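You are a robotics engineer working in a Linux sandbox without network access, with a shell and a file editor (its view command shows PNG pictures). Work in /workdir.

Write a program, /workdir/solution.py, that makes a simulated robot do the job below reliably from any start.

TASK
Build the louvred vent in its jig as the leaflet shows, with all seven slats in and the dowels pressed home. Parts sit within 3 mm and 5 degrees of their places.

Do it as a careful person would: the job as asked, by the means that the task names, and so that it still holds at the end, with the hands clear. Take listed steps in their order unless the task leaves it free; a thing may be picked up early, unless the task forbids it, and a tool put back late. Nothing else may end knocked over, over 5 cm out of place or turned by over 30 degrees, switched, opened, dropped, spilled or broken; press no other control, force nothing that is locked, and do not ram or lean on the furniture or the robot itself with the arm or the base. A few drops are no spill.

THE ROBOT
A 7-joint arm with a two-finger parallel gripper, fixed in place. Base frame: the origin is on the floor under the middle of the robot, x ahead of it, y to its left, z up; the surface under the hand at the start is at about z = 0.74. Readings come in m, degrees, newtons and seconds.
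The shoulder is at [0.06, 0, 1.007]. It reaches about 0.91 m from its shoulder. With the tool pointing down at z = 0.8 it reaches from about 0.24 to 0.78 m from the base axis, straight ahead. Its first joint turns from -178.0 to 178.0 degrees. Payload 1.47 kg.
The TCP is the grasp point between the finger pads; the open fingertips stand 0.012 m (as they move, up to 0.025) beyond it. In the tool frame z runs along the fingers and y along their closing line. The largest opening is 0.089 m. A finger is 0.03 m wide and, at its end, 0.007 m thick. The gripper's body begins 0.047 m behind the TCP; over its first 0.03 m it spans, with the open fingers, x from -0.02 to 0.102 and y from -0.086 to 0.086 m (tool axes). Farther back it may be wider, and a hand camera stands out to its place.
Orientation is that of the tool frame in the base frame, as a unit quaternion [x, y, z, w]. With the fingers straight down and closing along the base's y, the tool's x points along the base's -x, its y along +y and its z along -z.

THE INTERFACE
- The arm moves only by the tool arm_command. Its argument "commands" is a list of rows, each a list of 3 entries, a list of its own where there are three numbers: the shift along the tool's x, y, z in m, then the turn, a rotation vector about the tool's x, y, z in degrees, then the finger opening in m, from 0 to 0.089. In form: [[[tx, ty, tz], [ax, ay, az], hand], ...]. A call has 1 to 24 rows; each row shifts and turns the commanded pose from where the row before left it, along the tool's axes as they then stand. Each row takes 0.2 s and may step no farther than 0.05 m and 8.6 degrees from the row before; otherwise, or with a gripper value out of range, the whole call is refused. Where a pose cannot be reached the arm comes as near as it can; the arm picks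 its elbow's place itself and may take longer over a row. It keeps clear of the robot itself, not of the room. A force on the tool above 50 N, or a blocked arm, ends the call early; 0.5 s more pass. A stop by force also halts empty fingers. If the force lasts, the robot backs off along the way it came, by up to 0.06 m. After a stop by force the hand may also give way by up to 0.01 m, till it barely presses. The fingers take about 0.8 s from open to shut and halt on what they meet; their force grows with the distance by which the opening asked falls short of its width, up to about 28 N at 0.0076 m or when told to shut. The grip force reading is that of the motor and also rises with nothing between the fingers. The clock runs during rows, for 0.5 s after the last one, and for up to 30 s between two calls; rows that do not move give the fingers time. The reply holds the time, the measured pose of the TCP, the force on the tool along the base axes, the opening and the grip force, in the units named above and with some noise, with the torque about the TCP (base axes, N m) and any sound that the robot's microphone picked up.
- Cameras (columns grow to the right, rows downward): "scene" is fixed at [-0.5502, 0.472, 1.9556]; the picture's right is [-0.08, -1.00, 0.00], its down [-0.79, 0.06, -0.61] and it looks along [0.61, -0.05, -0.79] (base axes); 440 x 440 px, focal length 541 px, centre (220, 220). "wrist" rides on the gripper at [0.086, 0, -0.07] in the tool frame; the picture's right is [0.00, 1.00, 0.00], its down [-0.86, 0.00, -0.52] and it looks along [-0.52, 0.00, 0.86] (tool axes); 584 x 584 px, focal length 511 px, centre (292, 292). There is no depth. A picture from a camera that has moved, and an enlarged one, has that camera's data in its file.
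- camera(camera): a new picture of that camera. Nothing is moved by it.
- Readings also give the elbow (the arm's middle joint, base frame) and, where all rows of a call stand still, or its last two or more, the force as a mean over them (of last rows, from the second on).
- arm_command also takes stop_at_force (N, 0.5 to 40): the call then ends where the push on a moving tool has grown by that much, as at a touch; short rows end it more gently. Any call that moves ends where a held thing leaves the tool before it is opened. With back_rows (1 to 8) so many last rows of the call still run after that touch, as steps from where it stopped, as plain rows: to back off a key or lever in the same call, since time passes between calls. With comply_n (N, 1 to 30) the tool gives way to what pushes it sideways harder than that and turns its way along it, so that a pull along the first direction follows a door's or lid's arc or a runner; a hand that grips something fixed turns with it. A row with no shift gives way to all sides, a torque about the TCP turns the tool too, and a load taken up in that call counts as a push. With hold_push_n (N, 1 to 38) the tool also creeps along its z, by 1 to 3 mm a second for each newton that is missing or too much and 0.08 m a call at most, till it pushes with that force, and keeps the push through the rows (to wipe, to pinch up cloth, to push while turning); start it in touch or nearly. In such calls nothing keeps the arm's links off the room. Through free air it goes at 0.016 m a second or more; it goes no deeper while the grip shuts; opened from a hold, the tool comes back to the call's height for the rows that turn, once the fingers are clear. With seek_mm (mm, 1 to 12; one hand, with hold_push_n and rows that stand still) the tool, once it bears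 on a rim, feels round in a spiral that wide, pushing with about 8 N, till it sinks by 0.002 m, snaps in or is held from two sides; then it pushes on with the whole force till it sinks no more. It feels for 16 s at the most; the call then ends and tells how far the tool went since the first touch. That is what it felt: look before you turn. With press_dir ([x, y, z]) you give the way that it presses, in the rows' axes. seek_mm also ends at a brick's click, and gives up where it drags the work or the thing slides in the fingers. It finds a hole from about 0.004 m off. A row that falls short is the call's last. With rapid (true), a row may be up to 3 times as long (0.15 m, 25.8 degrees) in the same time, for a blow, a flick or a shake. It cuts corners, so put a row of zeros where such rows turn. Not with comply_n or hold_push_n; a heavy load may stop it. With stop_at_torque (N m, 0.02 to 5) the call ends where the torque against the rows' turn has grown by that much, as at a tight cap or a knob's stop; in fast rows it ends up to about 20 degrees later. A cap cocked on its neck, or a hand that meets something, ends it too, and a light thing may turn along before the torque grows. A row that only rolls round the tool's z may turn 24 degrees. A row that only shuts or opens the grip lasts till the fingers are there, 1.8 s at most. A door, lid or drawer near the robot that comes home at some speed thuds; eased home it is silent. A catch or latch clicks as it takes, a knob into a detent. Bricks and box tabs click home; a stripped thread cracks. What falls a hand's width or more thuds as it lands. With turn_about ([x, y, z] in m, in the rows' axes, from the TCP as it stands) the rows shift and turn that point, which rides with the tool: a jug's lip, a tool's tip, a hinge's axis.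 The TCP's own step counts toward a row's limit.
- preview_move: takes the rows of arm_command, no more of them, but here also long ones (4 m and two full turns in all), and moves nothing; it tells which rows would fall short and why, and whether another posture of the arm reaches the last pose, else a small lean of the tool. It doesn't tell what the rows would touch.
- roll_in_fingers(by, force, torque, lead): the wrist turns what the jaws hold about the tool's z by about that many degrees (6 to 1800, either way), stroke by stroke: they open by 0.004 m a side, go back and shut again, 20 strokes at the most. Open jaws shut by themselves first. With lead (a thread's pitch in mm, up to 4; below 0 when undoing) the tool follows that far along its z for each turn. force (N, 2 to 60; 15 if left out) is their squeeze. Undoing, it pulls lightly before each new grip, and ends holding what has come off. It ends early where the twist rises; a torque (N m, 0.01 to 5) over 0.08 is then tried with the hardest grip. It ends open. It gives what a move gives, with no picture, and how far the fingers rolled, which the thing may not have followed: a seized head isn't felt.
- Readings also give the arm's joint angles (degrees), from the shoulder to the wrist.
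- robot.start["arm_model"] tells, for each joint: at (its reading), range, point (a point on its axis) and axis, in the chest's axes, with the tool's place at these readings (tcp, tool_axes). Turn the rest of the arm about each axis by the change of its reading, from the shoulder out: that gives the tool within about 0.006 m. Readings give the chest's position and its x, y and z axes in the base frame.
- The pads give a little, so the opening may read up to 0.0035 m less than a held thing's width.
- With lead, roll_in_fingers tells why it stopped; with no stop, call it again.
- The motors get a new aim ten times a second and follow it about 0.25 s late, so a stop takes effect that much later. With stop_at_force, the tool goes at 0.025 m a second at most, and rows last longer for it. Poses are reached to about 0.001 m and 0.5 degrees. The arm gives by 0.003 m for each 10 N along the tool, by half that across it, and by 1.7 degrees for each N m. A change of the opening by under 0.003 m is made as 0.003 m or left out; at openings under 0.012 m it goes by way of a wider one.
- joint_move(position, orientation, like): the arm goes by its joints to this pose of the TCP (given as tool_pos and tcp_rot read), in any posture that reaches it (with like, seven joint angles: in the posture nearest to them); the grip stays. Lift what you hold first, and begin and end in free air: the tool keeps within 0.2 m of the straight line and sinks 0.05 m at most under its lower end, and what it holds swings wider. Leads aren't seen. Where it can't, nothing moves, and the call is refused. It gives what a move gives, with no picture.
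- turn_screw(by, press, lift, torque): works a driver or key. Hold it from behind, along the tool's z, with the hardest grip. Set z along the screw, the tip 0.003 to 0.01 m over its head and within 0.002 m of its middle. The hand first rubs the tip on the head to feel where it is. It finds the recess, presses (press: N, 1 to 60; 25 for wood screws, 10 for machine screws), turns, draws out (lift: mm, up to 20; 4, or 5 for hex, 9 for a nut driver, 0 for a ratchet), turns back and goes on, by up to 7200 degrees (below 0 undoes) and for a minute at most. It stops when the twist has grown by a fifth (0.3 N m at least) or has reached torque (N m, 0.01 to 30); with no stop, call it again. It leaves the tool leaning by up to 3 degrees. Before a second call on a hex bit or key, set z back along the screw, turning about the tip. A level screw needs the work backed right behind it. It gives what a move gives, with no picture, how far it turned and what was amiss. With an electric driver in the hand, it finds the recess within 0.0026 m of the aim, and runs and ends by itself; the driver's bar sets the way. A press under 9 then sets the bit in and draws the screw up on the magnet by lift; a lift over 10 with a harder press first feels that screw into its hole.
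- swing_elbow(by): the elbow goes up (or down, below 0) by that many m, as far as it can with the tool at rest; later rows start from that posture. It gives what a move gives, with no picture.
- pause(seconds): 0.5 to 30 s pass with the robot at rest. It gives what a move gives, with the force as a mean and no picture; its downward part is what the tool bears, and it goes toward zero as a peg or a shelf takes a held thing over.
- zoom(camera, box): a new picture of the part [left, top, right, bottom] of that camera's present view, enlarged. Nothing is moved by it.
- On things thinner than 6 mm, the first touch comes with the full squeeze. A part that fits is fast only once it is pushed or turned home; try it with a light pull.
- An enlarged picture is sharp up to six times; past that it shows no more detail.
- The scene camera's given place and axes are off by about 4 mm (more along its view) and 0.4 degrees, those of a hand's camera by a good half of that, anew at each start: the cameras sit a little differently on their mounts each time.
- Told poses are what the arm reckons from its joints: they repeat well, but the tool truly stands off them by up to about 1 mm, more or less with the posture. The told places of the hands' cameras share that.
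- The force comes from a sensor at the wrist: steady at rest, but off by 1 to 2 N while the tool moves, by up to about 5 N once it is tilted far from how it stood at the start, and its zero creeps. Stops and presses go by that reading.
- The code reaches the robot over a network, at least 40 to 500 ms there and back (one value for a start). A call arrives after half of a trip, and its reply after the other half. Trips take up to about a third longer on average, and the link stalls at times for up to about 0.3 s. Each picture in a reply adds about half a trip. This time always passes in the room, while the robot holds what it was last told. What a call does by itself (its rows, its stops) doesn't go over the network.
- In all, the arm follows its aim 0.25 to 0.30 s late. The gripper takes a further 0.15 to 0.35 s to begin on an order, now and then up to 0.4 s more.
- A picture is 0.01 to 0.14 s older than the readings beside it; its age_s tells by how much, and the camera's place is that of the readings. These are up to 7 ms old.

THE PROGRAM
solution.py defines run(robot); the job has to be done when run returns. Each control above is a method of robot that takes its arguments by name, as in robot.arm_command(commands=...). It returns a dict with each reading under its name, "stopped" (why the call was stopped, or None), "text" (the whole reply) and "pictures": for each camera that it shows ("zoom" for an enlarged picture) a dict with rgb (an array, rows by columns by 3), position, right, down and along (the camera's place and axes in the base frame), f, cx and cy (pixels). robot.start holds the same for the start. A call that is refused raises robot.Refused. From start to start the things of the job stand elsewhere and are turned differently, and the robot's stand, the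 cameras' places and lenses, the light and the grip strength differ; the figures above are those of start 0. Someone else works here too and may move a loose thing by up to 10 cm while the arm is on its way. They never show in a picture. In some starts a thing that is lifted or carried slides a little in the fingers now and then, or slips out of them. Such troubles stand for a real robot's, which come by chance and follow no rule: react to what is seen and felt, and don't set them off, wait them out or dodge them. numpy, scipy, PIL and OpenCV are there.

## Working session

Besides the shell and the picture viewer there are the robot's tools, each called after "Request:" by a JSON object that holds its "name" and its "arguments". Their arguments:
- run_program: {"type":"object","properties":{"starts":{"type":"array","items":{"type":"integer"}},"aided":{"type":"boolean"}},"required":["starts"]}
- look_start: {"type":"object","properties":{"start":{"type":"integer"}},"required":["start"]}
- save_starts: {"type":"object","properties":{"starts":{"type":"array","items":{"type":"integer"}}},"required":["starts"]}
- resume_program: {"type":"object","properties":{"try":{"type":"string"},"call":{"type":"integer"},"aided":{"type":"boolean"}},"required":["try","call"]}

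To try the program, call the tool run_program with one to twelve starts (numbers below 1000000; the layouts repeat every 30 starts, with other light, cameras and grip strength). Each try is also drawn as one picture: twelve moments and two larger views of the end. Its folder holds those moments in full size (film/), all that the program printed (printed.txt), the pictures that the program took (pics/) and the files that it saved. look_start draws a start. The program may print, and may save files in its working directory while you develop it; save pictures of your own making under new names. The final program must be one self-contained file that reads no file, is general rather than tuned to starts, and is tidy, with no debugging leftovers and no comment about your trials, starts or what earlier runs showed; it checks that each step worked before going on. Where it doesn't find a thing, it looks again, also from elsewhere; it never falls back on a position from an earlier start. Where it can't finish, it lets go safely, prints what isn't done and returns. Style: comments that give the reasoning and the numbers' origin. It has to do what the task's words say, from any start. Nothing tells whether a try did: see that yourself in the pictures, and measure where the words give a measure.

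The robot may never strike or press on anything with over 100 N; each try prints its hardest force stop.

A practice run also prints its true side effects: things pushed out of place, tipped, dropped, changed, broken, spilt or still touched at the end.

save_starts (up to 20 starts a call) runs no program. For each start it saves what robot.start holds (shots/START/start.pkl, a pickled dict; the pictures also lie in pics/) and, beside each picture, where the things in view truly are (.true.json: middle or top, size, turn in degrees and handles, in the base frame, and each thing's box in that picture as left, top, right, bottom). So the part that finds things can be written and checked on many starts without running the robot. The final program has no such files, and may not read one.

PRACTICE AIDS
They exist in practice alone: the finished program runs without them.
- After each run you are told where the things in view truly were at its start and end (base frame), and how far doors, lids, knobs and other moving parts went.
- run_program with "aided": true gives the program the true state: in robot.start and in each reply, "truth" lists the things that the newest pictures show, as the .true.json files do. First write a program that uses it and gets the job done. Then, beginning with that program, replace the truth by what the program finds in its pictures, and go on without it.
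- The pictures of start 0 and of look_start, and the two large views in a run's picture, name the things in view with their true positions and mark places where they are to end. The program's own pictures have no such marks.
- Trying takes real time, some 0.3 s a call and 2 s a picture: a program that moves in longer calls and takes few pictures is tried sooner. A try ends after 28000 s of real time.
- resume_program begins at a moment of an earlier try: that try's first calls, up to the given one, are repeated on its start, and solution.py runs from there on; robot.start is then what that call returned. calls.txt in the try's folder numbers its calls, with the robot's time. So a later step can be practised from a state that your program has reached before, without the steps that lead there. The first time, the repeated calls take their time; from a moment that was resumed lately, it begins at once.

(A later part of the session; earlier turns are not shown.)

```bash
cd /workdir; cat src/c_eyes.py src/e_find.py
```

```text
# ---------------------------------------------------------------------------- seeing

# Mixes of red, green and blue in which a thing stands out as brighter than what is round it.
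WOOD = [(1.0, 0.0, -1.0)]             # any wood against the grey bench, the dark plate or its own shaded side
RED = [(1.4, -1.4, 0.0)]              # the frame's red wood, also against pale wood
PALE = WOOD + [(-0.9, 1.5, 0.0)]      # pale wood, also against red wood
YELLOW = [(0.0, 1.6, -1.6)]
BRIGHT = [(0.3, 0.4, 0.3)]
DARK = [(-0.4, -0.5, -0.4)]
CONTRAST = 25.0            # a step of this many grey levels is more than grain or a soft shadow


def edge_points(a, b, out, face, back, spacing):
    """Rows of (point, direction, way out of the thing, normal to face the eye, normal to face away)."""
    length = np.linalg.norm(b - a)
    count = max(1, round(length / spacing))
    return [[a + (b - a) * (i + 0.5) / count, (b - a) / length, out, face, back] for i in range(count)]


def face_edges(outline, z, spacing=0.003):
    """The rim of a level face: anticlockwise round the material, clockwise round a hole in it."""
    corners, up = np.c_[outline, np.full(len(outline), z)], np.array([0, 0, 1.0])
    return np.array([row for a, b in zip(corners, np.roll(corners, -1, 0))
                     for row in edge_points(a, b, np.cross(b - a, up) / np.linalg.norm(b - a), up, -up, spacing)])


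def rectangle(x, y):
    return np.array([(x[0], y[0]), (x[1], y[0]), (x[1], y[1]), (x[0], y[1])])


def hole_edges(x, y, z, radius):
    angles = -np.linspace(0, 2 * np.pi, 20, endpoint=False)
    return face_edges(np.c_[np.cos(angles), np.sin(angles)] * radius / np.cos(np.pi / 20) + (x, y), z, radius)


def hull_edges(corners, spacing=0.003):
    """The edges of a convex body; each counts only while it lies on the body's outline."""
    hull, rows = ConvexHull(corners), []
    normals = hull.equations[:, :3]
    for i, triangle in enumerate(hull.simplices):
        for k, j in enumerate(hull.neighbors[i]):
            if normals[i] @ normals[j] < 0.9999:
                a, b = corners[np.delete(triangle, k)]
                rows += edge_points(a, b, normals[i] + normals[j], normals[i], normals[j], spacing)
    return np.array(rows)


def moved(T, edges):
    edges = edges @ T[:3, :3].T
    edges[:, 0] += T[:3, 3]
    return edges


class Camera:
    """Holds how a camera truly sits against its told place; all its pictures share that."""

    def __init__(self):
        self.error = np.eye(4)


class Picture:
    def __init__(self, data, camera):
        axes = np.array([data['right'], data['down'], data['along']]).T
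        self.told = pose(Rotation.from_matrix(axes).as_matrix(), data['position'])
        self.camera, self.f = camera, data['f']
        self.middle = np.array([data['cx'], data['cy']]) - 0.5
        self.rgb = data['rgb'].astype(np.float32)

    @property
    def pose(self):
        return self.told @ self.camera.error

    @property
    def tool(self):
        """The wrist camera's place is told more finely than the tool's."""
        return self.told @ inv(WRIST_CAMERA)

    def pixels(self, points):
        p = apply(inv(self.pose), points)
        return self.middle + self.f * p[..., :2] / np.maximum(p[..., 2:], 1e-3)

    def cover(self, boxes, margin):
        """Blank out what these boxes hide."""
        for B, half in boxes:
            points = box_outline([(B, half + margin)], 0.01)
            points = points[apply(inv(self.pose), points)[:, 2] > 0.005]
            if len(points) > 2:
                cv2.fillConvexPoly(self.rgb, cv2.convexHull(self.pixels(points).round().astype(np.int32)), (np.nan,) * 3)

    def sample(self, points, tint):
        """The tint's mixes at an array (rows by columns) of points in the room; NaN where they are not seen."""
        uv = np.clip(self.pixels(points), -9, 9999).astype(np.float32)
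        return cv2.remap(self.rgb, uv, None, cv2.INTER_LINEAR, borderValue=(np.nan,) * 3) @ np.float32(tint).T

    def profiles(self, edges, offsets, tint, screens):
        """For each edge point in view, how far the tint drops at these offsets across the edge."""
        eye = self.pose[:3, 3]
        point, along, out, face, back = edges.transpose(1, 0, 2)
        distance = np.linalg.norm(point - eye, axis=1)
        ray = (point - eye) / distance[:, None]
        across = np.cross(along, ray)
        size = np.linalg.norm(across, axis=1)
        uv = self.pixels(point)
        seen = (((face * ray).sum(1) < 0) & ((back * ray).sum(1) >= 0) & (size > 0.25)
                & ((uv > 0) & (uv < self.rgb.shape[1])).all(1))
        seen[seen] = ~hidden(eye, point[seen] - 1.5 * MM * ray[seen], screens)
        if not seen.any():
            return np.empty((0, 3)), np.empty((0, 3)), np.empty(0), np.empty((0, len(offsets)))
        across = (across * (np.sign((across * out).sum(1)) / np.maximum(size, 1e-9))[:, None])[seen]
        point, along, pixel = point[seen], along[seen], distance[seen] / self.f
        step = offsets[1] - offsets[0]
        blur = max(1.0, 0.8 * np.median(pixel) / step)
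        pad = int(3 * blur + 0.5)
        line = point[:, None] + (offsets[0] + step * np.arange(-pad, len(offsets) + pad))[:, None] * across[:, None]
        values = np.mean([self.sample(line + k * 0.5 * MM * along[:, None], tint) for k in (-1, 0, 1)], 0)
        drop = -gaussian_filter1d(values, blur, 1, order=1, truncate=3).min(2)[:, pad:-pad] * blur * np.sqrt(2 * np.pi)
        keep = np.isfinite(drop[:, len(offsets) // 2])
        return point[keep], across[keep], pixel[keep], np.nan_to_num(drop[keep])


def fit(edges, guess, pictures, spread, tint=WOOD, screens=(), camera_spread=None):
    """Lay a thing's edges on the pictures.

    spread is how far the guess may be off along (m) and about (degrees) its own axes. With
    camera_spread the camera's mounting is adjusted as well. Returns the pose, the share of the
    edge points in view that lie on a clear edge, and their number.
    """
    to_radians = np.repeat([1, np.pi / 180], 3)
    sigma = np.r_[spread * to_radians, camera_spread * to_radians if camera_spread else np.zeros(6)]
    camera, mounting = pictures[0].camera, pictures[0].camera.error
    lever = np.linalg.norm(edges[:, 0], axis=1).max()
    reach = np.clip(2.5 * max(sigma[:3].max(), sigma[3:6].max() * lever, 2 * sigma[6:9].max()), 3 * MM, 0.03)
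    draws = np.random.default_rng(0).normal(size=(1500, 12)) * (np.arange(1500) > 0)[:, None]
    x, T, scatter = np.zeros(12), guess, 1.0   # x counts in spreads
    reaches = [reach]
    while reaches[-1] > 2.5 * MM:
        reaches.append(reaches[-1] / 2)
    for stage, reach in enumerate(reaches + reaches[-1:] * 2):
        offsets = np.linspace(-reach, reach, 41)
        slopes, pixels, drops = [], [], []
        for picture in pictures:
            point, across, pixel, drop = picture.profiles(moved(T, edges), offsets, tint, screens)
            twists = [np.c_[across @ F[:3, :3], np.cross(point - F[:3, 3], across) @ F[:3, :3]]
                      for F in (T, picture.pose)]
            slopes.append(np.c_[twists[0], -twists[1]] * sigma)
            pixels.append(pixel)
            drops.append(drop)
        slope, pixel, drop = np.vstack(slopes), np.concatenate(pixels), np.vstack(drops)
        if len(drop) < 8:
            camera.error = mounting
            return guess, 0.0, 0
        rows, step = np.arange(len(drop)), offsets[1] - offsets[0]
        change = np.zeros(12)
        if stage < len(reaches) - 1:
            # Far from the answer the nearest edge may be the wrong one, so try many poses first.
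            reward = np.pad(gaussian_filter1d(np.tanh(drop / CONTRAST), 1.5), ((0, 0), (1, 1)))
            some = rows[::1 + len(rows) // 500]
            trials = draws * scatter
            at = np.clip(np.rint(trials @ slope[some].T / step).astype(int) + 21, 0, 42)
            change = trials[np.argmax(reward[some, at].mean(1) - 0.002 * ((x + trials) ** 2).sum(1))]
            scatter /= 2
        expected = slope @ change
        near = np.maximum(reach / 5, 1.5 * pixel)
        peaks = np.pad((drop[:, 1:-1] >= drop[:, :-2]) & (drop[:, 1:-1] > drop[:, 2:]), ((0, 0), (1, 1)))
        merit = peaks * np.maximum(drop, 0) * np.exp(-0.5 * ((offsets - expected[:, None]) / near[:, None]) ** 2)
        at = np.clip(merit.argmax(1), 1, 39)
        before, top, after = (drop[rows, at + k] for k in (-1, 0, 1))
        found = offsets[at] + step * np.clip(0.5 * (after - before) / np.maximum(2 * top - before - after, 1e-6), -1, 1)
        clear = peaks[rows, at] * np.tanh(np.maximum(top, 0) / (2 * CONTRAST)) ** 2
        noise = np.maximum(0.6 * pixel, reach / 12)
        for _ in range(4):
            # Neighbours along an edge share their errors, so ten points count as one.
            weight = clear / (1 + ((found - slope @ change) / noise) ** 2) ** 2 / noise ** 2 / 10
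            change = np.linalg.solve(slope.T @ (weight[:, None] * slope) + np.eye(12), slope.T @ (weight * found) - x)
        x += change
        T, camera.error = guess @ nudge(x[:6] * sigma[:6]), mounting @ nudge(x[6:] * sigma[6:])
    on_edge = (clear > 0.1) & (np.abs(found - slope @ change) < np.maximum(1.2 * pixel, 0.5 * MM))
    return T, on_edge.mean(), int(on_edge.sum())


class Plan:
    """The pictures laid on one level. Edges at that height agree in all of them; others smear."""

    def __init__(self, pictures, frame, x, y, cell, tint=WOOD):
        self.frame, self.cell = frame @ shift(x[0], y[0]), cell
        columns, rows = np.meshgrid(np.arange(0, x[1] - x[0], cell), np.arange(0, y[1] - y[0], cell))
        points = apply(self.frame, np.dstack([columns, rows, 0 * rows]))
        self.slope, views = np.zeros((2,) + rows.shape, np.float32), np.zeros(rows.shape, np.float32)
        for picture in pictures:
            image = cv2.GaussianBlur(picture.sample(points, tint[:1])[..., 0], (3, 3), 0.7)
            slope = np.array([cv2.Sobel(image, cv2.CV_32F, 1, 0), cv2.Sobel(image, cv2.CV_32F, 0, 1)]) / 3
            size = np.hypot(*slope) + 1e-3
            views += np.isfinite(size)
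            self.slope += np.nan_to_num(slope / size * np.tanh(size / (1.5 * CONTRAST)))
        self.slope /= np.maximum(views, 1)

    def search(self, edges, turns, count):
        """The best places of a face's rim, as (score, pose); the poses lie in the plan's level."""
        half = int(np.linalg.norm(edges[:, 0, :2], axis=1).max() / self.cell) + 4
        size = [cv2.getOptimalDFTSize(n + half) for n in self.slope.shape[1:]]
        spectra = scipy.fft.rfft2(self.slope, size)
        best, best_turn = np.full(self.slope.shape[1:], -1.0), np.zeros(self.slope.shape[1:])
        for degrees in turns:
            turned = moved(turn('z', degrees), edges)
            column, row = np.rint(-turned[:, 0, :2] / self.cell).astype(int).T
            stencil = np.zeros([2] + size, np.float32)
            for axis in (0, 1):
                np.add.at(stencil[axis], (row, column), -turned[:, 2, axis] / len(edges))
            score = scipy.fft.irfft2((spectra * scipy.fft.rfft2(stencil)).sum(0), size)[:len(best), :best.shape[1]]
            best_turn[score > best] = degrees
            best = np.maximum(best, score)
        rows, columns = np.nonzero(best == cv2.dilate(best, np.ones((7, 7))))
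        order = np.argsort(-best[rows, columns])[:count]
        return [(best[r, c], self.frame @ flat(c * self.cell, r * self.cell, 0, best_turn[r, c]))
                for r, c in zip(rows[order], columns[order])]


# ---------------------------------------------------------------------------- finding things

class Thing:
    def __init__(self, kind, T):
        self.kind, self.pose = kind, T

    @property
    def boxes(self):
        return [(self.pose, self.kind.half)]

    def overlaps(self, boxes):
        core = self.kind.points * (1 - 2 * MM / self.kind.half)
        axis = np.outer(np.linspace(-0.9, 0.9, 40), self.kind.half * [1, 0, 0])
        return gap(apply(self.pose, np.vstack([core, axis])), boxes) < -0.5 * MM


def boxes_of(things):
    return [B for thing in things for B in thing.boxes]


def wood_share(kind, T, pictures):
    """How much of the top has this kind's colour: red wood has (R - G) / (R + G) near 0.26, pale wood near 0.1."""
    u, v = np.meshgrid(np.linspace(-0.9, 0.9, 30), [-0.3, 0, 0.3])
    points = apply(T, np.dstack([u, v, np.ones_like(u)]) * kind.half)
    red, green, blue = np.vstack([picture.sample(points, np.eye(3)).reshape(-1, 3) for picture in pictures]).T + 1
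    redness = (red - green) / (red + green)
    right = ((red - blue) / (red + blue) > 0.15) & ((redness > 0.18) == kind.red)
    return right[np.isfinite(red)].mean() if np.isfinite(red).any() else 0.0


def find_jig(pictures, level, shoulder):
    """The jig anywhere in reach, to a centimetre or so, or None."""
    plan = Plan(pictures, shift(z=level + PLATE + JIG_RIM_Z), (-0.3, 0.9), (-0.85, 0.85), 0.004, YELLOW)
    (score, T), = plan.search(JIG_RIMS, range(0, 180, 2), 1)
    if score < 0.42:   # other things reach about 0.35, the jig 0.55 and more
        return None
    away = T[:3, 0] @ (T[:3, 3] - shoulder) > 0
    return T @ turn('z', 0 if away else 180) @ shift(z=-JIG_RIM_Z)


def find_leaflet(pictures, bench, area):
    """Its foot shows as a long bright edge just above the bench; so does the bench's front, which is left out."""
    foot = face_edges(rectangle((0, 0.1), (-0.21, 0.21)), 0)
    plan = Plan(pictures, bench @ shift(z=0.004), (0, area[0][1]), area[1], 0.003, BRIGHT)
    fits = [fit(LEAFLET_EDGES, T, pictures, [0.004, 0.012, 0.001, 0, 0.5, 1], BRIGHT)
            for _, T in plan.search(foot[foot[:, 0, 0] < 0.01], np.arange(-60, 61, 1.0), 8)]
    T, share, _ = max(fits, key=lambda result: result[1])
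    return T if share > 0.55 else None


def jamb_like(T, pictures, spread):
    """Which jamb this is and which way round: only the right guess has its groove mouths on edges."""
    guesses = []
    for (side, kind), flip in itertools.product(JAMBS.items(), (0, 180)):
        placing, share, _ = fit(kind.edges, T @ turn('z', flip), pictures, spread, kind.tint)
        x, y, z = kind.edges[:, 0].T
        mouths = kind.edges[(np.abs(x) < 0.121) & (np.abs(y * side + 0.008) < 0.0035) & (z > 0.022)]
        guesses.append((share + fit(mouths, placing, pictures, np.zeros(6), kind.tint)[1], kind, placing, share))
    return max(guesses, key=lambda guess: guess[0])[1:]


def candidates(kind, pictures, bench, area, height):
    """(score, thing) for what looks like this kind, standing with its middle at this height."""
    half = kind.half
    rim_z = 0 if kind is DOWEL else half[2] - (0.7 * MM if kind is SLAT else 0)
    rim = face_edges(rectangle((-half[0], half[0]), (-half[1], half[1])), 0, 0.002)
    step = min(10, np.degrees(0.0035 / half[:2].max()))
    plan = Plan(pictures, bench @ shift(z=height + rim_z), *area, 0.002, kind.tint)
    for score, T in plan.search(rim, np.arange(0, 180, step), 40):
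        T = T @ shift(z=-rim_z)
        if score > 0.42 and wood_share(kind, T, pictures) > 0.8:
            yield score, Thing(kind, T)


def find_slat_block(slats, pictures, bench):
    """While it holds slats they hide much of it, so try it under them, slot by slot."""
    fits = []
    for slot in SLOTS:
        T = slats[0].pose @ shift(y=-slot)
        T[2, 3] = bench[2, 3] + SLAT_BLOCK.half[2]
        inside = sum(abs(apply(inv(T), slat.pose[:3, 3])[1]) < SLAT_BLOCK.half[1] for slat in slats)
        T, share, _ = fit(SLAT_BLOCK.edges, T, pictures, [0.002, 0.001, 0, 0, 0, 0.5], WOOD, boxes_of(slats))
        fits.append((inside + share, T))
    return Thing(SLAT_BLOCK, max(fits, key=lambda result: result[0])[1])


def find_things(pictures, bench, area, wanted, taken):
    """The loose things on the bench. wanted tells how many of each kind; taken are boxes where none can be."""
    found, wanted = [], dict(wanted)
    for kinds in ((JAMBS[1], STRIP, RAIL), (SLAT, DOWEL_BLOCK, SLAT_BLOCK), (DOWEL,)):
        options = [option for kind in kinds for option in
                   candidates(kind, pictures, bench, area, kind.half[2] + (SLOT_FLOOR if kind is SLAT else 0))]
        for _, thing in sorted(options, key=lambda option: -option[0]):
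            kind = thing.kind
            others = [other for other in found if {kind, other.kind} != {SLAT, SLAT_BLOCK}]
            if thing.overlaps(taken + boxes_of(others)):
                continue
            spread = [2 * MM, 2 * MM, 0.5 * MM, 0, 0, np.degrees(1.5 * MM / kind.half[:2].max())]
            if kind in JAMBS.values():
                thing.kind, thing.pose, share = jamb_like(thing.pose, pictures, spread)
            else:
                edges = SLAT_TOP if kind is SLAT else kind.edges
                thing.pose, share, _ = fit(edges, thing.pose, pictures, spread, kind.tint, taken + boxes_of(found))
            if wanted[thing.kind] and share > (0.6 if kind in (DOWEL, DOWEL_BLOCK, SLAT_BLOCK) else 0.25):
                wanted[thing.kind] -= 1
                found.append(thing)
        slats = [thing for thing in found if thing.kind is SLAT]
        if slats and wanted[SLAT_BLOCK]:
            found.append(find_slat_block(slats, pictures, bench))
            wanted[SLAT_BLOCK] = 0
    return found
```

```bash
cd /workdir; cat dev/wrap.py dev/mk.py dev/ed.py dev/lib.py dev/plantest.py dev/ov.py; ls runs
```

```text
# ================= dev instrumentation
import pickle,time,traceback,builtins
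np.set_printoptions(precision=2,suppress=True,linewidth=200)
LOG=[]; NCALL=[0]
def P6(T): return np.r_[T[:3,3]*1e3,np.degrees(rotvec(T))].round(2)
def P4(T): return np.r_[T[:3,3]*1e3,heading(T[:3,0])].round(1)
_init=Picture.__init__
def _pinit(self,data,camera):
    _init(self,data,camera); self.n=len(LOG); LOG.append(dict(data=data,fits=[],call=NCALL[0]))
Picture.__init__=_pinit
_fit=fit
def fit(edges,guess,pictures,spread,tint=WOOD,screens=(),camera_spread=None):
    r=_fit(edges,guess,pictures,spread,tint,screens,camera_spread)
    who=sys._getframe(1).f_code.co_name
    if who not in('find_things','jamb_like','find_leaflet','find_slat_block','<listcomp>'):
        print('    fit',who,'pic',pictures[0].n,'d',P6(inv(guess)@r[0]),'share %.2f n %d'%r[1:])
        for p in pictures: LOG[p.n]['fits'].append(dict(who=who,edges=edges.astype(np.float32),guess=guess,T=r[0],spread=spread,tint=tint,screens=screens,err=p.camera.error,mask=np.packbits(np.isnan(p.rgb[...,0]))))
    return r
import sys
class Spy:
    def __init__(s,r): s.r=r; s.start=r.start; s.Refused=r.Refused
    def __getattr__(s,n):
        def f(**k):
            NCALL[0]+=1; r=getattr(s.r,n)(**k)
            if n=='arm_command' and (len(k)>1 or r['stopped']): print('    call',NCALL[0],'t',r['time_s'],'F',r['ft_force'],'M',r['torque'],'w',r['width'],(r['stopped'] or '')[:70])
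            if 'short' in r['text'] or 'reach' in r['text'] or (r['stopped'] and 'as much as' not in r['stopped']) or 'sound' in r['text']: print('    TEXT',NCALL[0],r['text'].split('elbow:')[-1][:400].replace('\n',' | '))
            return r
        return f
def _trace(name,after=None):
    f=getattr(Builder,name)
    def g(self,*a,**k):
        r=f(self,*a,**k)
        if after: after(self,r,*a)
        return r
    setattr(Builder,name,g)
_trace('travel',lambda s,r,*a:print('    at',P4(s.arm.aim),'q',s.arm.joints.round().astype(int),'off',P6(inv(s.arm.aim)@s.arm.measured)[:3]))
_trace('calibrate',lambda s,r:print('JIG',P4(s.jig),'cam',P6(s.camera.error)))
_trace('take_stock',lambda s,r,*a:print('STOCK',[(t.kind.name,*P4(t.pose).round().astype(int).tolist()) for t in s.loose],None if s.leaflet is None else P4(s.leaflet)))
_trace('pick',lambda s,r,t,g:print('  picked',t.kind.name,'grip',P6(g.tool),'cost',round(g.cost,2),'w',s.arm.reply['width']))
_trace('insert',lambda s,r,*a:print('  inserted, left %.1f'%(r*1e3)))
_trace('press',lambda s,r,*a:print('  pressed, left %.1f'%(r*1e3)))
_trace('feel_plate',lambda s,r:print('LEVEL',s.level))
_trace('set_down',lambda s,r,*a:print('  set down',P4(s.loose[-1].pose)))
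_trace('look_into_jig',lambda s,r,*a:print('  frame',[(n,P4(inv(s.jig)@t.pose)) for n,t in s.built.items() if 'jamb' in n]))
def save_state(b,name):
    th=lambda t:(t.kind.name,t.pose)
    pickle.dump(dict(floor=b.floor,call=NCALL[0],err=b.camera.error,level=b.level,jig=b.jig,leaflet=b.leaflet,loose=[th(t) for t in b.loose],built={n:th(t) for n,t in b.built.items()},aim=b.arm.aim,opening=b.arm.opening,model=MODEL[0]),open(name,'wb'))
def load_state(b,d):
    K={k.name:k for k in KINDS}; th=lambda t:Thing(K[t[0]],t[1])
    b.camera.error,b.level,b.jig,b.leaflet=d['err'],d['level'],d['jig'],d['leaflet']; b.loose=[th(t) for t in d['loose']]; b.built={n:th(t) for n,t in d['built'].items()}
    b.floor=d['floor'] if 'floor' in d else b.find_floor()
    b.arm.aim,b.arm.opening=d['aim'],d['opening']; NCALL[0]=d['call']
MODEL=[None]
def run(robot):
    robot=Spy(robot); t0=time.time()
    if STATE: robot.start={**robot.start,**STATE['model']}
    MODEL[0]={k:robot.start[k] for k in('arm_model','chest position')}
    b=Builder(robot)
    try:
        if STATE: load_state(b,STATE)
        else: b.prepare()
        if EXTRA: EXTRA(b)
        for i,(kind,place) in enumerate(STEPS):
            if not FIRST<=i<LAST: continue
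            save_state(b,'state%d.pkl'%i); print('STEP',i,kind.name,place,'call',NCALL[0],'t',b.arm.reply['time_s'],'real',round(time.time()-t0))
            for attempt in range(3):
                try: b.build_in(kind,place); break
                except Trouble as e:
                    print('TROUBLE',e,'call',NCALL[0],'w',b.arm.reply['width'],P4(b.arm.measured)); b.robot.camera(camera='scene'); b.snap(); b.recover()
            else: break
        save_state(b,'state%d.pkl'%LAST); print('END call',NCALL[0],'t',b.arm.reply['time_s'],'real',round(time.time()-t0))
    except Exception: print(traceback.format_exc())
    pickle.dump(LOG,open('log.pkl','wb'))
import sys,glob,pickle
# mk.py final | mk.py first last [run]
src=''.join(open(f).read() for f in sorted(glob.glob('/workdir/src/*.py')))
if sys.argv[1]!='final':
    first,last=int(sys.argv[1]),int(sys.argv[2]); st=None
    if len(sys.argv)>3:
        d=glob.glob('/workdir/runs/%03d_*'%int(sys.argv[3]))[0]; st=open(d+'/state%d.pkl'%first,'rb').read(); print(d,'call',pickle.loads(st)['call'])
    src+=open('/workdir/dev/wrap.py').read()+'\nFIRST,LAST=%d,%d\nSTATE=%s\n'%(first,last,'pickle.loads(%r)'%st if st else None)
    src+=open(sys.argv[4]).read() if len(sys.argv)>4 else 'EXTRA=None\n'
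open('/workdir/solution.py','w').write(src)
def sub(f,a,b,n=1):
    s=open(f).read(); assert s.count(a)>=1,(f,a); open(f,'w').write(s.replace(a,b) if n==0 else s.replace(a,b,n))
def cut(f,a,b,new):
    s=open(f).read(); i=s.index(a); j=s.index(b,i); open(f,'w').write(s[:i]+new+s[j:])
A,B,C,D,E,F,G=['/workdir/src/'+n+'.py' for n in('a_head','b_arm','c_eyes','d_parts','e_find','f_plan','g_build')]
W='/workdir/dev/wrap.py'
import glob,pickle,sys,time,json
for f in sorted(glob.glob('/workdir/src/*.py')): exec(compile(open(f).read(),f,'exec'))
np.set_printoptions(precision=3,suppress=True,linewidth=200)
sys.path.insert(0,'/workdir/dev')
from meas import hcat,vcat,show,grid
def load(n): return pickle.load(open(glob.glob('/workdir/runs/%03d_*'%n)[0]+'/log.pkl','rb'))
def P6(T): return np.r_[T[:3,3]*1e3,np.degrees(rotvec(T))].round(2)
def P4(T): return np.r_[T[:3,3]*1e3,heading(T[:3,0])].round(2)
def overlay(pic,items,k=1,crop=None):
    im=u8(pic.rgb)
    im=cv2.resize(im,None,fx=k,fy=k,interpolation=cv2.INTER_CUBIC)
    for e,T in items:
        p=pic.profiles(moved(T,e),np.linspace(-.001,.001,5),WOOD,())[0]
        for u,v in (pic.pixels(p)+.5)*k-.5:
            if 0<=u<im.shape[1]-1 and 0<=v<im.shape[0]-1: cv2.circle(im,(int(round(u)),int(round(v))),0 if k<2 else 1,(0,255,255),-1)
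    if crop: im=im[crop[1]*k:crop[3]*k,crop[0]*k:crop[2]*k]
    return np.ascontiguousarray(im)
def ortho(pic,F,ru,rv,res):
    a,b=np.meshgrid(np.arange(ru[0],ru[1],res),np.arange(rv[0],rv[1],res))
    uv=pic.pixels(apply(F,np.dstack([a,b,0*a]))).astype(np.float32)
    return cv2.remap(u8(pic.rgb),uv[...,0],uv[...,1],cv2.INTER_LINEAR)
def u8(a): return np.where(np.isfinite(a),a,np.float32([0,0,70])).astype(np.uint8)
exec(open('/workdir/dev/lib.py').read())
JG=pickle.load(open('/workdir/dev/jigs.pkl','rb'))
class R: pass
LEAF={}
try: LEAF=pickle.load(open('/workdir/dev/leaf.pkl','rb'))
except Exception: pass
def layout(i):
    r=R(); r.start=pickle.load(open(f'/workdir/shots/{i}/start.pkl','rb')); b=Builder(r)
    x,y,a=JG[i]; b.jig=flat(x,y,.752,a); b.leaflet=LEAF.get(i,b.jig@shift(.225,0.05,-.008))
    T=json.load(open(glob.glob(f'/workdir/shots/{i}/pics/*scene*.true.json')[0]))['things']; js=[1,-1]
    for t in T:
        P=flat(*t['centre'],t['yaw']); n=t['name']
        if n=='jamb': b.loose.append(Thing(JAMBS[js.pop()],P))
        if n=='end rail': b.loose.append(Thing(RAIL,P@turn('z',90)))
        if n=='cover strip': b.loose.append(Thing(STRIP,P))
        if n=='slat': b.loose.append(Thing(SLAT,P))
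        if n=='dowel': b.loose.append(Thing(DOWEL,P@turn('z',90)))
    sl=[t for t in b.loose if t.kind is SLAT]; P=sl[0].pose.copy(); P[:2,3]=np.mean([t.pose[:2,3] for t in sl],0); P[2,3]=.752
    b.loose+= [Thing(SLAT_BLOCK,P),Thing(DOWEL_BLOCK,b.jig@shift(.025,-.395,-.002))]
    b.floor=b.find_floor()
    return b
if __name__=='__main__':
  for i in eval(sys.argv[1]):
    b=layout(i); out=['']; t0=time.time()
    def route(A,B,room,hand):
        try: b.planner.route(A,b.kinematics.solve(A),B,room,hand,.07)
        except Exception as e: out[0]+='!ROUTE'
    def pick(th,g):
        b._g=g; b._th=th; route(view(b.jig[:3,3],heading(b.jig[:3,0])+90,-25,.33),raised(th.pose@g.tool,.065),b.room(),Hand(OPEN))
    def set_down(spot,lie):
        g,thing=b._g,b._th; A=raised(thing.pose@g.tool,.022); thing.pose=spot.frame@lie
        route(A,raised(thing.pose@g.tool,.024),b.room(thing),Hand(g.width,[(inv(g.tool),thing.kind.half)]))
        out[0]+=' [st %d%s]'%(np.degrees(np.arccos(-g.tool[2,2]))+.5,'e'*int(abs(g.tool[0,1])>.5))
    def rake(th):
        class Stop(Exception): pass
        def tr(T): out[0]+=' [rake]'; raise Stop
        b.travel=tr
        try: Builder.rake_in(b,th)
        except Stop:
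            n=th.pose[:3,1]*np.sign(th.pose[:3,1]@(b.kinematics.shoulder-th.pose[:3,3])); th.pose=shift(*n*.075)@th.pose
    b.pick,b.set_down,b.rake_in=pick,set_down,rake
    for kind,place in STEPS:
        seat=b.seat(kind,place)
        if not any(t.kind is kind for t in b.loose): continue
        t1=time.time()
        try:
            thing,g,lie=b.plan(seat); pick(thing,g); b.loose.remove(thing)
            T=seat.frame@lie@g.tool; sh=b.planner.release(seat,T,b.room(),g)
            out[0]+=' %s%d/%d'%(kind.name[-4],np.degrees(np.arccos(-g.tool[2,2]))+.5,abs(g.pivot[0])*1e3)+('(%d)'%((seat.travel-sh)*1e3) if sh else '')
            route(raised(thing.pose@g.tool,.022),seat.backed(T,seat.travel+.015),b.room(),Hand(g.width,[(inv(g.tool),kind.half)]))
        except Trouble as e:
            out[0]+=' [FAIL %s]'%kind.name; thing=[t for t in b.loose if t.kind is kind][0]; b.loose.remove(thing); lie=seat.lies[0]
        if time.time()-t1>10: out[0]+='{%ds}'%(time.time()-t1)
        thing.pose=seat.frame@lie; b.built[seat.name]=thing
    print(i,out[0],round(time.time()-t0),flush=True)
# ov.py run 'pic list' cols [k] [crop]
exec(open('/workdir/dev/lib.py').read())
def getpic(e,f=None):
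    cam=Camera(); p=Picture(e['data'],cam)
    if f is not None:
        cam.error=f['err']; p.rgb[np.unpackbits(f['mask'])[:p.rgb[...,0].size].reshape(p.rgb.shape[:2])>0]=np.nan
    return p
def draw(e,k=1,crop=None):
    im=cv2.resize(e['data']['rgb'],None,fx=k,fy=k,interpolation=cv2.INTER_CUBIC)
    last={}
    for f in e['fits']: last[(f['who'],tuple(np.round(f['guess'][:3,3],2)))]=f
    for f in last.values():
        p=getpic(e,f); pt,ac,px,dr=p.profiles(moved(f['T'],f['edges'].astype(float)),np.linspace(-.001,.001,11),f['tint'],f['screens'])
        for (u,v),d in zip((p.pixels(pt)+.5)*k-.5,dr): cv2.circle(im,(int(round(u)),int(round(v))),0 if k<1.4 else 1,(0,255,255) if d[3:8].max()>16 else (255,0,255),-1)
    if crop: im=im[int(crop[1]*k):int(crop[3]*k),int(crop[0]*k):int(crop[2]*k)]
    return np.ascontiguousarray(im)
if __name__=='__main__' and len(sys.argv)>3:
    L=load(int(sys.argv[1])); idx=eval(sys.argv[2]); c=int(sys.argv[3]); k=float(sys.argv[4]) if len(sys.argv)>4 else 1; crop=eval(sys.argv[5]) if len(sys.argv)>5 else None
    ims=[draw(L[i],k,crop) for i in idx]; show(vcat([hcat(ims[i:i+c]) for i in range(0,len(ims),c)]))
002_start1
003_start1
004_start2
005_start2
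006_start12
007_start12
008_start12
009_start12
010_start12
011_start12
012_start12
013_start12
014_start12
```

```bash
cd /workdir; python dev/mk.py 0 17; ls start0/pics
```

```text
000_scene.json
000_scene.png
000_wrist.json
000_wrist.png
```

View /workdir/start0/pics/000_scene.png

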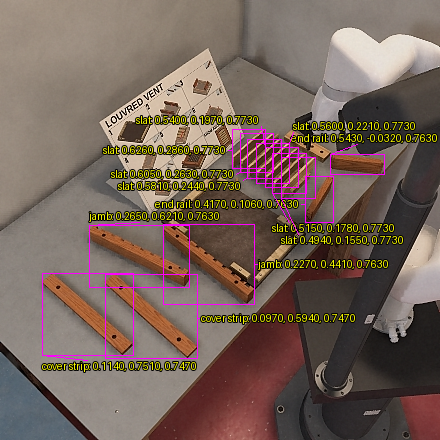

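Request:
{"name": "run_program", "arguments": {"starts": [0,3]}}

```text
start 0: the program ran to its end; ended at 303 s after 132 calls; force stops 0; side effects: none; picture: runs/015_start0/film.png
truly, at the start (base frame, m): jamb middle [0.227, 0.441, 0.763], turned -137.0 degrees; end rail middle [0.417, 0.106, 0.763], turned 55.0 degrees; cover strip middle [0.097, 0.594, 0.747], turned -137.0 degrees; jamb middle [0.265, 0.621, 0.763], turned 56.0 degrees; end rail middle [0.543, -0.032, 0.763], turned 167.0 degrees; cover strip middle [0.114, 0.751, 0.747], turned 45.0 degrees; slat middle [0.626, 0.286, 0.773], turned -45.0 degrees; slat middle [0.605, 0.263, 0.773], turned -45.0 degrees; slat middle [0.581, 0.244, 0.773], turned -45.0 degrees; slat middle [0.56, 0.221, 0.773], turned -45.0 degrees; slat middle [0.54, 0.197, 0.773], turned -45.0 degrees; slat middle [0.515, 0.178, 0.773], turned -45.0 degrees; slat middle [0.494, 0.155, 0.773], turned -45.0 degrees; dowel middle [0.357, 0.192, 0.745], turned 132.0 degrees; dowel middle [0.696, 0.191, 0.745], turned -138.0 degrees; dowel middle [0.744, 0.023, 0.745], turned 51.0 degrees
truly, at the end (base frame, m): jamb middle [0.289, 0.419, 0.775], turned -135.0 degrees; end rail middle [0.254, 0.269, 0.775], turned 45.0 degrees; cover strip middle [0.097, 0.594, 0.747], turned -137.0 degrees; jamb middle [0.404, 0.302, 0.775], turned -135.0 degrees; end rail middle [0.44, 0.453, 0.775], turned -135.0 degrees; cover strip middle [0.114, 0.751, 0.747], turned 45.0 degrees; slat middle [0.626, 0.286, 0.773], turned -45.0 degrees; slat middle [0.605, 0.263, 0.773], turned -45.0 degrees; slat middle [0.581, 0.244, 0.773], turned -45.0 degrees; slat middle [0.56, 0.221, 0.773], turned -45.0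 degrees; slat middle [0.54, 0.197, 0.773], turned -45.0 degrees; slat middle [0.515, 0.178, 0.773], turned -45.0 degrees; slat middle [0.28, 0.295, 0.777], turned 135.0 degrees; dowel middle [0.357, 0.192, 0.745], turned 132.0 degrees; dowel middle [0.516, 0.334, 0.745], turned -101.0 degrees; slat block middle [0.56, 0.221, 0.752], turned -45.0 degrees
ts, goal, self.room(self.held), self.hand(), height)
               ~~~~~~~~~~~~~~~~~~^^^^^^^^^^^^^^^^^^^^^^^^^^^^^^^^^^^^^^^^^^^^^^^^^^^^^^^^^^^^^^^^^^^^^^^^^^^^^^^^
  File "solution.py", line 978, in route
    raise Trouble('no clear way was found')
<run_path>.Trouble: no clear way was found

During handling of the above exception, another exception occurred:

Traceback (most recent call last):
  File "solution.py", line 1526, in run
    print('TROUBLE',e,'call',NCALL[0],'w',b.arm.reply['width'],P4(b.arm.measured)); b.robot.camera(camera='scene'); b.snap(); b.recover()
                                                                                                                              ~~~~~~~~~^^
  File "solution.py", line 1438, in recover
    self.take_stock()
    ~~~~~~~~~~~~~~~^^
  File "solution.py", line 1489, in g
    r=f(self,*a,**k)
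  File "solution.py", line 1149, in take_stock
    pictures = pictures or self.survey()
                           ~~~~~~~~~~~^^
  File "solution.py", line 1101, in survey
    return self.look_down_on([apply(self.bench, (x + across, y + along, 0)) for along, order in
           ~~~~~~~~~~~~~~~~~^^^^^^^^^^^^^^^^^^^^^^^^^^^^^^^^^^^^^^^^^^^^^^^^^^^^^^^^^^^^^^^^^^^
  File "solution.py", line 1087, in look_down_on
    pictures = [self.look_from((view(target, self.kinematics.bearing(target), tilt, 0.45 / np.cos(np.radians(tilt)))
                ~~~~~~~~~~~~~~^^^^^^^^^^^^^^^^^^^^^^^^^^^^^^^^^^^^^^^^^^^^^^^^^^^^^^^^^^^^^^^^^^^^^^^^^^^^^^^^^^^^^^
  File "solution.py", line 1078, in look_from
    self.travel(T, height)
    ~~~~~~~~~~~^^^^^^^^^^^
  File "solution.py", line 1489, in g
    r=f(self,*a,**k)
  File "solution.py", line 1060, in travel
    poses, q = self.planner.route(self.arm.aim, self.arm.joints, goal, self.room(self.held), self.hand(), height)
               ~~~~~~~~~~~~~~~~~~^^^^^^^^^^^^^^^^^^^^^^^^^^^^^^^^^^^^^^^^^^^^^^^^^^^^^^^^^^^^^^^^^^^^^^^^^^^^^^^^
  File "solution.py", line 978, in route
    raise Trouble('no clear way was found')
<run_path>.Trouble: no clear way was found

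start 3: the program ran to its end; ended at 270 s after 115 calls; force stops 0; side effects: none; picture: runs/015_start3/film.png
truly, at the start (base frame, m): jamb middle [0.239, 0.486, 0.763], turned 38.0 degrees; end rail middle [0.405, 0.096, 0.763], turned -4.0 degrees; cover strip middle [0.176, 0.629, 0.747], turned 43.0 degrees; jamb middle [0.203, 0.553, 0.763], turned -131.0 degrees; end rail middle [0.54, 0.001, 0.763], turned 29.0 degrees; cover strip middle [0.029, 0.729, 0.747], turned 178.0 degrees; slat middle [0.632, 0.269, 0.773], turned -51.0 degrees; slat middle [0.609, 0.248, 0.773], turned -51.0 degrees; slat middle [0.583, 0.231, 0.773], turned -51.0 degrees; slat middle [0.56, 0.21, 0.773], turned -51.0 degrees; slat middle [0.537, 0.189, 0.773], turned -51.0 degrees; slat middle [0.511, 0.172, 0.773], turned -51.0 degrees; slat middle [0.488, 0.151, 0.773], turned -51.0 degrees; dowel middle [0.608, 0.368, 0.745], turned 74.0 degrees; dowel middle [0.421, 0.248, 0.745], turned 157.0 degrees; dowel middle [0.669, 0.335, 0.745], turned 175.0 degrees
truly, at the end (base frame, m): jamb middle [0.288, 0.419, 0.775], turned -135.0 degrees; end rail middle [0.253, 0.269, 0.775], turned 45.0 degrees; cover strip middle [0.176, 0.629, 0.747], turned 43.0 degrees; jamb middle [0.405, 0.303, 0.775], turned -135.0 degrees; end rail middle [0.439, 0.453, 0.775], turned 45.0 degrees; cover strip middle [0.029, 0.729, 0.747], turned 178.0 degrees; slat middle [0.632, 0.269, 0.773], turned -51.0 degrees; slat middle [0.609, 0.248, 0.773], turned -51.0 degrees; slat middle [0.583, 0.231, 0.773], turned -51.0 degrees; slat middle [0.56, 0.21, 0.773], turned -51.0 degrees; slat middle [0.537, 0.189, 0.773], turned -51.0 degrees; slat middle [0.511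, 0.172, 0.773], turned -51.0 degrees; slat middle [0.281, 0.295, 0.777], turned 135.0 degrees; dowel middle [0.608, 0.368, 0.745], turned 74.0 degrees; dowel middle [0.421, 0.248, 0.745], turned 157.0 degrees; dowel middle [0.669, 0.335, 0.745], turned 175.0 degrees
ts, goal, self.room(self.held), self.hand(), height)
               ~~~~~~~~~~~~~~~~~~^^^^^^^^^^^^^^^^^^^^^^^^^^^^^^^^^^^^^^^^^^^^^^^^^^^^^^^^^^^^^^^^^^^^^^^^^^^^^^^^
  File "solution.py", line 978, in route
    raise Trouble('no clear way was found')
<run_path>.Trouble: no clear way was found

During handling of the above exception, another exception occurred:

Traceback (most recent call last):
  File "solution.py", line 1526, in run
    print('TROUBLE',e,'call',NCALL[0],'w',b.arm.reply['width'],P4(b.arm.measured)); b.robot.camera(camera='scene'); b.snap(); b.recover()
                                                                                                                              ~~~~~~~~~^^
  File "solution.py", line 1438, in recover
    self.take_stock()
    ~~~~~~~~~~~~~~~^^
  File "solution.py", line 1489, in g
    r=f(self,*a,**k)
  File "solution.py", line 1149, in take_stock
    pictures = pictures or self.survey()
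                           ~~~~~~~~~~~^^
  File "solution.py", line 1101, in survey
    return self.look_down_on([apply(self.bench, (x + across, y + along, 0)) for along, order in
           ~~~~~~~~~~~~~~~~~^^^^^^^^^^^^^^^^^^^^^^^^^^^^^^^^^^^^^^^^^^^^^^^^^^^^^^^^^^^^^^^^^^^
  File "solution.py", line 1087, in look_down_on
    pictures = [self.look_from((view(target, self.kinematics.bearing(target), tilt, 0.45 / np.cos(np.radians(tilt)))
                ~~~~~~~~~~~~~~^^^^^^^^^^^^^^^^^^^^^^^^^^^^^^^^^^^^^^^^^^^^^^^^^^^^^^^^^^^^^^^^^^^^^^^^^^^^^^^^^^^^^^
  File "solution.py", line 1078, in look_from
    self.travel(T, height)
    ~~~~~~~~~~~^^^^^^^^^^^
  File "solution.py", line 1489, in g
    r=f(self,*a,**k)
  File "solution.py", line 1060, in travel
    poses, q = self.planner.route(self.arm.aim, self.arm.joints, goal, self.room(self.held), self.hand(), height)
               ~~~~~~~~~~~~~~~~~~^^^^^^^^^^^^^^^^^^^^^^^^^^^^^^^^^^^^^^^^^^^^^^^^^^^^^^^^^^^^^^^^^^^^^^^^^^^^^^^^
  File "solution.py", line 978, in route
    raise Trouble('no clear way was found')
<run_path>.Trouble: no clear way was found
```

```bash
cd /workdir; grep -v '^ *File\|^ *\^\|~~~' runs/015_start0/printed.txt | cut -c1-220 | head -150; grep -n 'STEP\|TROUB' runs/015_start3/printed.txt
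```

```text
    at [  14.1  584.6 1086.2   94.5] q [ 70  -1  24 111   1  39  -1] off [0.13 0.27 0.61]
    at [ 179.1  764.8 1086.2   81.2] q [79 43  4 48 -3 58  1] off [-0.48  0.08  0.01]
    at [ 368.6  574.3 1086.2   61.8] q [66 11 -5 96  2 42 -1] off [-0.11  0.23 -0.23]
    at [ 200.   392.2 1086.2   70.4] q [ 70 -36   0 141   0  43   0] off [-0.57  0.17 -0.16]
    at [ 382.9  212.3 1086.2   33.4] q [ 33 -42   0 145   1  46  -1] off [-0.39 -0.   -0.4 ]
    at [ 558.3  389.7 1086.2   38. ] q [ 34   8   4 101  -1  41   1] off [0.18 0.09 0.06]
    at [ 753.4  207.4 1086.2   16.7] q [20 27 -4 73  3 48 -2] off [-0.23  0.7   0.04]
    at [ 578.2   35.7 1086.2    4. ] q [ 13 -14  -9 125  -4  38   2] off [-0.26  0.1   0.37]
    at [348.  366.  806.4  51.8] q [ 40  14  12 129  -5  37   4] off [-0.45  0.23  0.8 ]
    call 21 t 44.8 F [-0.2, 0.2, 0.7] M [-0.05, -0.02, -0.01] w 0.0 stopped in row 10: the force on the tool changed by as much as was ask
LEVEL 0.7402
    at [303.5 408.9 972.9 136. ] q [ 38   0  19 116   7  63 -82] off [-0.6   0.08  0.25]
    at [335.9 353.5 980.7  46. ] q [ 53 -21   0 145  -7  30  12] off [0.22 0.2  0.04]
    at [392.5 323.1 972.9 -44. ] q [ 39  -1   8 117  -7  64  94] off [ 0.1  -0.55 -0.18]
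    fit calibrate pic 9 d [ 2.14 -0.62  0.    0.    0.   -0.16] share 0.55 n 682
    fit calibrate pic 9 d [-0.06  0.15  0.    0.    0.    0.01] share 0.96 n 347
    fit calibrate pic 9 d [-0.02  0.    0.    0.    0.    0.01] share 0.97 n 350
    fit calibrate pic 9 d [-0.01 -0.    0.    0.    0.    0.01] share 0.97 n 350
JIG [346.4 360.7 752.2  44.9] cam [ 1.24 -0.54 -1.18  0.07 -0.   -0.07]
    at [ 570.5   78.6 1086.4    8.8] q [  9 -15   0 125   0  38   0] off [-0.13 -0.    0.22]
    at [ 749.5  248.  1086.4   19.8] q [16 30  5 70 -4 50  2] off [-0.46 -0.17  0.95]
    at [ 558.9  434.6 1086.4   41.1] q [41 13  0 93  0 43  0] off [ 0.36 -0.37 -0.3 ]
    at [ 380.8  259.3 1086.4   39. ] q [ 39 -36   0 142   0  43   0] off [-0.72 -0.46  0.33]
    at [ 201.1  445.7 1086.4   72.4] q [ 70 -25   2 133   1  40  -1] off [ 0.18 -0.03 -0.53]
    at [ 372.8  624.3 1086.4   63.4] q [64 21  0 82  0 46  0] off [0.31 0.41 0.84]
    at [ 177.1  759.2 1081.5   81.2] q [78 31  4 74 -4 34  2] off [-0.05 -0.04 -0.23]
    at [  17.3  642.5 1086.4   93.8] q [84 10 11 98 -3 42  2] off [-0.13 -0.28 -0.37]
STOCK [('cover strip', 114, 751, 747, 45), ('cover strip', 97, 594, 747, -137), ('left jamb', 227, 441, 763, 43), ('end rail', 416, 106, 763, 145), ('end rail', 543, -30, 763, 76), ('right jamb', 265, 621, 763, -124), ('
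STEP 0 left jamb 1 call 49 t 104.6 real 92
    at [226.8 440.7 848.2  42.8] q [ 70  10   0 126   0  44  26] off [-0.27  0.16 -0.03]
    fit pick pic 20 d [ 0.32 -0.17  0.    0.    0.   -0.03] share 0.76 n 162
    call 53 t 124.8 F [-0.1, 0.3, 0.1] M [-0.03, -0.02, 0.0] w 0.0344 
  picked left jamb grip [  0.     0.    19.94 180.     0.     0.  ] cost 0.0 w 0.0241
    at [288.4 418.7 823.9  44.9] q [ 68  14  -6 126   2  41  15] off [0.13 0.35 0.27]
    fit see_hold pic 21 d [-0.03  0.04  0.07 -0.   -0.08  0.  ] share 0.65 n 34
    call 59 t 136.3 F [0.1, 0.6, 0.2] M [0.07, -0.17, -0.04] w 0.0241 
    fit see_hold pic 22 d [ 0.01 -0.03  0.02  0.   -0.03 -0.01] share 0.65 n 34
    seat error -0.2 0.4 0.2 left -0.0 short 0.0
  inserted, left -0.2
    at [302.8 404.5 972.9 134.9] q [ 59  -1  -3 117   7  62 -82] off [-0.46  0.46 -0.04]
    fit look_into_jig pic 23 d [ 0.22 -0.32  0.    0.    0.   -0.12] share 0.61 n 166
  frame [('left jamb', array([ 0.2, 81.7, 23. , -0.1]))]
    fit see_seated pic 23 d [ 0.19 -0.26  0.09  0.    0.   -0.12] share 0.68 n 238
  seen 8.744860851594982e-05
STEP 1 right jamb -1 call 64 t 145.7 real 122
    at [ 265.3  621.1  847.9 -123.9] q [  67   44    7   74   -6   63 -161] off [0.2  0.09 1.1 ]
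    fit pick pic 24 d [ 0.47  0.1   0.    0.    0.   -0.03] share 0.85 n 179
    call 68 t 156.6 F [-0.2, 0.5, 0.1] M [-0.06, -0.04, 0.0] w 0.0337 
  picked right jamb grip [  0.     0.    19.94 180.     0.     0.  ] cost 0.0 w 0.0241
    at [404.2 302.6 823.4  44.9] q [ 65  12 -24 130   7  40  -9] off [0.21 0.05 0.94]
    fit see_hold pic 25 d [-0.04  0.05  0.06 -0.   -0.04  0.  ] share 0.58 n 29
    call 75 t 175.5 F [0.0, -0.3, 4.4] M [-0.22, 0.2, 0.06] w 0.0241 
    fit see_hold pic 26 d [-0.03 -0.01  0.04  0.   -0.03 -0.  ] share 0.58 n 29
    seat error -0.2 0.5 0.1 left 0.0 short 0.0
  inserted, left -0.2
    at [390.  316.9 972.9 -45.1] q [ 65  -2 -18 119  -8  64  96] off [ 0.27 -0.33  0.24]
    fit look_into_jig pic 27 d [ 0.13 -0.08  0.    0.    0.    0.02] share 0.95 n 211
    fit look_into_jig pic 27 d [ 0.03 -0.02  0.    0.    0.   -0.12] share 0.82 n 226
  frame [('left jamb', array([ 0.3, 81.6, 23. , -0.1])), ('right jamb', array([  0. , -82. ,  23. ,  -0.1]))]
    fit see_seated pic 27 d [ 0.03  0.01 -0.12  0.    0.   -0.12] share 0.72 n 251
  seen -0.00012185176976720058
STEP 2 end rail -1 call 81 t 187.6 real 159
    at [417.5 105.6 851.7 145.1] q [  45   -1  -34  137   13   55 -143] off [ 0.03  0.51 -0.3 ]
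    fit pick pic 28 d [-0.03  0.4   0.    0.    0.   -0.05] share 0.82 n 162
    call 87 t 206.0 F [-0.5, 0.6, 0.2] M [-0.1, -0.07, 0.0] w 0.0278 
  picked end rail grip [ -1.35   0.    23.41 178.46   0.    23.49] cost 0.0 w 0.0181
    at [271.9 250.  860.2 134.7] q [  57  -18  -15  154   15   44 -104] off [ 0.3  -0.2   0.29]
    fit see_hold pic 29 d [-0.04 -0.05 -0.    0.    0.   -0.02] share 0.67 n 45
    fit see_frame pic 29 d [ 0.   -0.31 -0.16  0.    0.    0.  ] share 0.79 n 56
    call 93 t 220.8 F [1.5, -0.3, 1.3] M [-0.08, -0.13, 0.01] w 0.0181 
    fit see_hold pic 30 d [-0.07  0.03  0.16 -0.   -0.07 -0.  ] share 0.84 n 56
    seat error 0.4 0.2 0.2 left 0.4 short 0.0
  inserted, left 0.4
    at [302.8 404.5 972.9 134.9] q [ 59  -1  -3 117   7  62 -82] off [ 0.48 -0.18 -0.14]
    fit look_into_jig pic 31 d [ 0.21  0.3   0.    0.    0.   -0.05] share 0.59 n 163
    fit look_into_jig pic 31 d [-0.14  0.19  0.    0.    0.   -0.11] share 0.93 n 208
  frame [('left jamb', array([ 0.6, 81.9, 23. , -0.1])), ('right jamb', array([ -0.1, -81.8,  23. ,  -0.2]))]
    fit see_seated pic 31 d [ 0.17 -0.48 -0.3   0.    0.   -0.05] share 0.70 n 109
  seen -0.00029714921214218926
STEP 3 end rail 1 call 98 t 228.3 real 196
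    at [542.8 -31.5 851.6  76.5] q [  -9   11    0  124   21   46 -101] off [-0.12 -0.44 -0.33]
    fit pick pic 32 d [-1.11 -0.09  0.    0.    0.   -0.05] share 0.76 n 149
    call 103 t 241.3 F [-0.1, 0.5, 0.0] M [-0.06, -0.01, -0.01] w 0.0285 
  picked end rail grip [ -1.35   0.    23.41 178.46   0.    23.49] cost 0.0 w 0.0181
    at [458.5 433.8 859.6 134.6] q [ 24  31  23  96   4  55 -94] off [ 0.47  0.09 -0.09]
    fit see_hold pic 33 d [-0.4   0.09  0.04 -0.   -0.05 -0.01] share 0.71 n 49
    fit see_frame pic 33 d [-0.19  0.06 -0.27  0.    0.   -0.  ] share 0.79 n 49
    call 109 t 257.8 F [-0.9, 0.4, 1.7] M [-0.06, -0.03, -0.02] w 0.0181 
    fit see_hold pic 34 d [-0.04 -0.05  0.23  0.   -0.1  -0.02] share 0.62 n 43
    seat error 0.6 0.6 0.1 left 0.4 short 0.0
  inserted, left 0.6
    at [302.8 404.5 972.9 134.9] q [ 30  -1  26 117   7  62 -82] off [0.08 0.46 0.22]
    fit look_into_jig pic 35 d [ 0.05 -0.18  0.    0.    0.   -0.  ] share 0.55 n 152
    fit look_into_jig pic 35 d [-0.05 -0.08  0.    0.    0.   -0.07] share 0.89 n 197
  frame [('left jamb', array([ 0.6, 81.7, 23. , -0.1])), ('right jamb', array([ -0.2, -81.9,  23. ,  -0.3]))]
    fit see_seated pic 35 d [-0.12  0.11 -0.03  0.    0.   -0.01] share 0.59 n 92
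  seen -2.7323676037971367e-05
STEP 4 slat 0 call 115 t 266.9 real 231
    at [497.4 151.5 875.4 134.7] q [  -3   24    9  104   27   80 -140] off [-0.64 -0.14 -0.27]
    fit pick pic 36 d [-0.04  0.02  0.    0.    0.    0.15] share 0.82 n 110
    call 119 t 277.1 F [-0.7, 0.8, 0.4] M [-0.11, -0.12, 0.01] w 0.017 
  picked slat grip [ -4.97   0.    37.19 169.14   0.    61.56] cost 0.8 w 0.007
    at [220.6 244.1 855.8 -76.1] q [  46  -20   48  165  -56   54 -162] off [ 0.18 -0.07 -0.08]
    fit see_hold pic 37 d [-0.01  0.01  0.   -0.    0.01 -0.01] share 0.57 n 31
    fit see_frame pic 37 d [-0.01 -0.53 -0.48  0.    0.    0.06] share 0.83 n 322
    call 126 t 294.5 F [0.6, -0.3, -0.5] M [-0.08, 0.13, 0.0] w 0.007 
    fit see_hold pic 38 d [ 0.07  0.07  0.07 -0.   -0.03  0.  ] share 0.91 n 49
    seat error 38.8 0.4 0.2 left 38.9 short 0.038000000000000006
  inserted, left 38.8
TROUBLE no clear way was found call 129 w 0.0129 [220.6 243.8 855.  -76.1]
Traceback (most recent call last):
<run_path>.Trouble: no clear way was found

During handling of the above exception, another exception occurred:

Traceback (most recent call last):
<run_path>.Trouble: no clear way was found

21:STEP 0 left jamb 1 call 30 t 63.0 real 53
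38:STEP 1 right jamb -1 call 50 t 120.5 real 96
55:STEP 2 end rail -1 call 66 t 157.2 real 126
73:STEP 3 end rail 1 call 82 t 191.6 real 156
91:STEP 4 slat 0 call 97 t 226.7 real 192
103:TROUBLE no clear way was found call 112 w 0.0127 [221.1 244.  857.  -74.8]
137:    print('TROUBLE',e,'call',NCALL[0],'w',b.arm.reply['width'],P4(b.arm.measured)); b.robot.camera(camera='scene'); b.snap(); b.recover()
```

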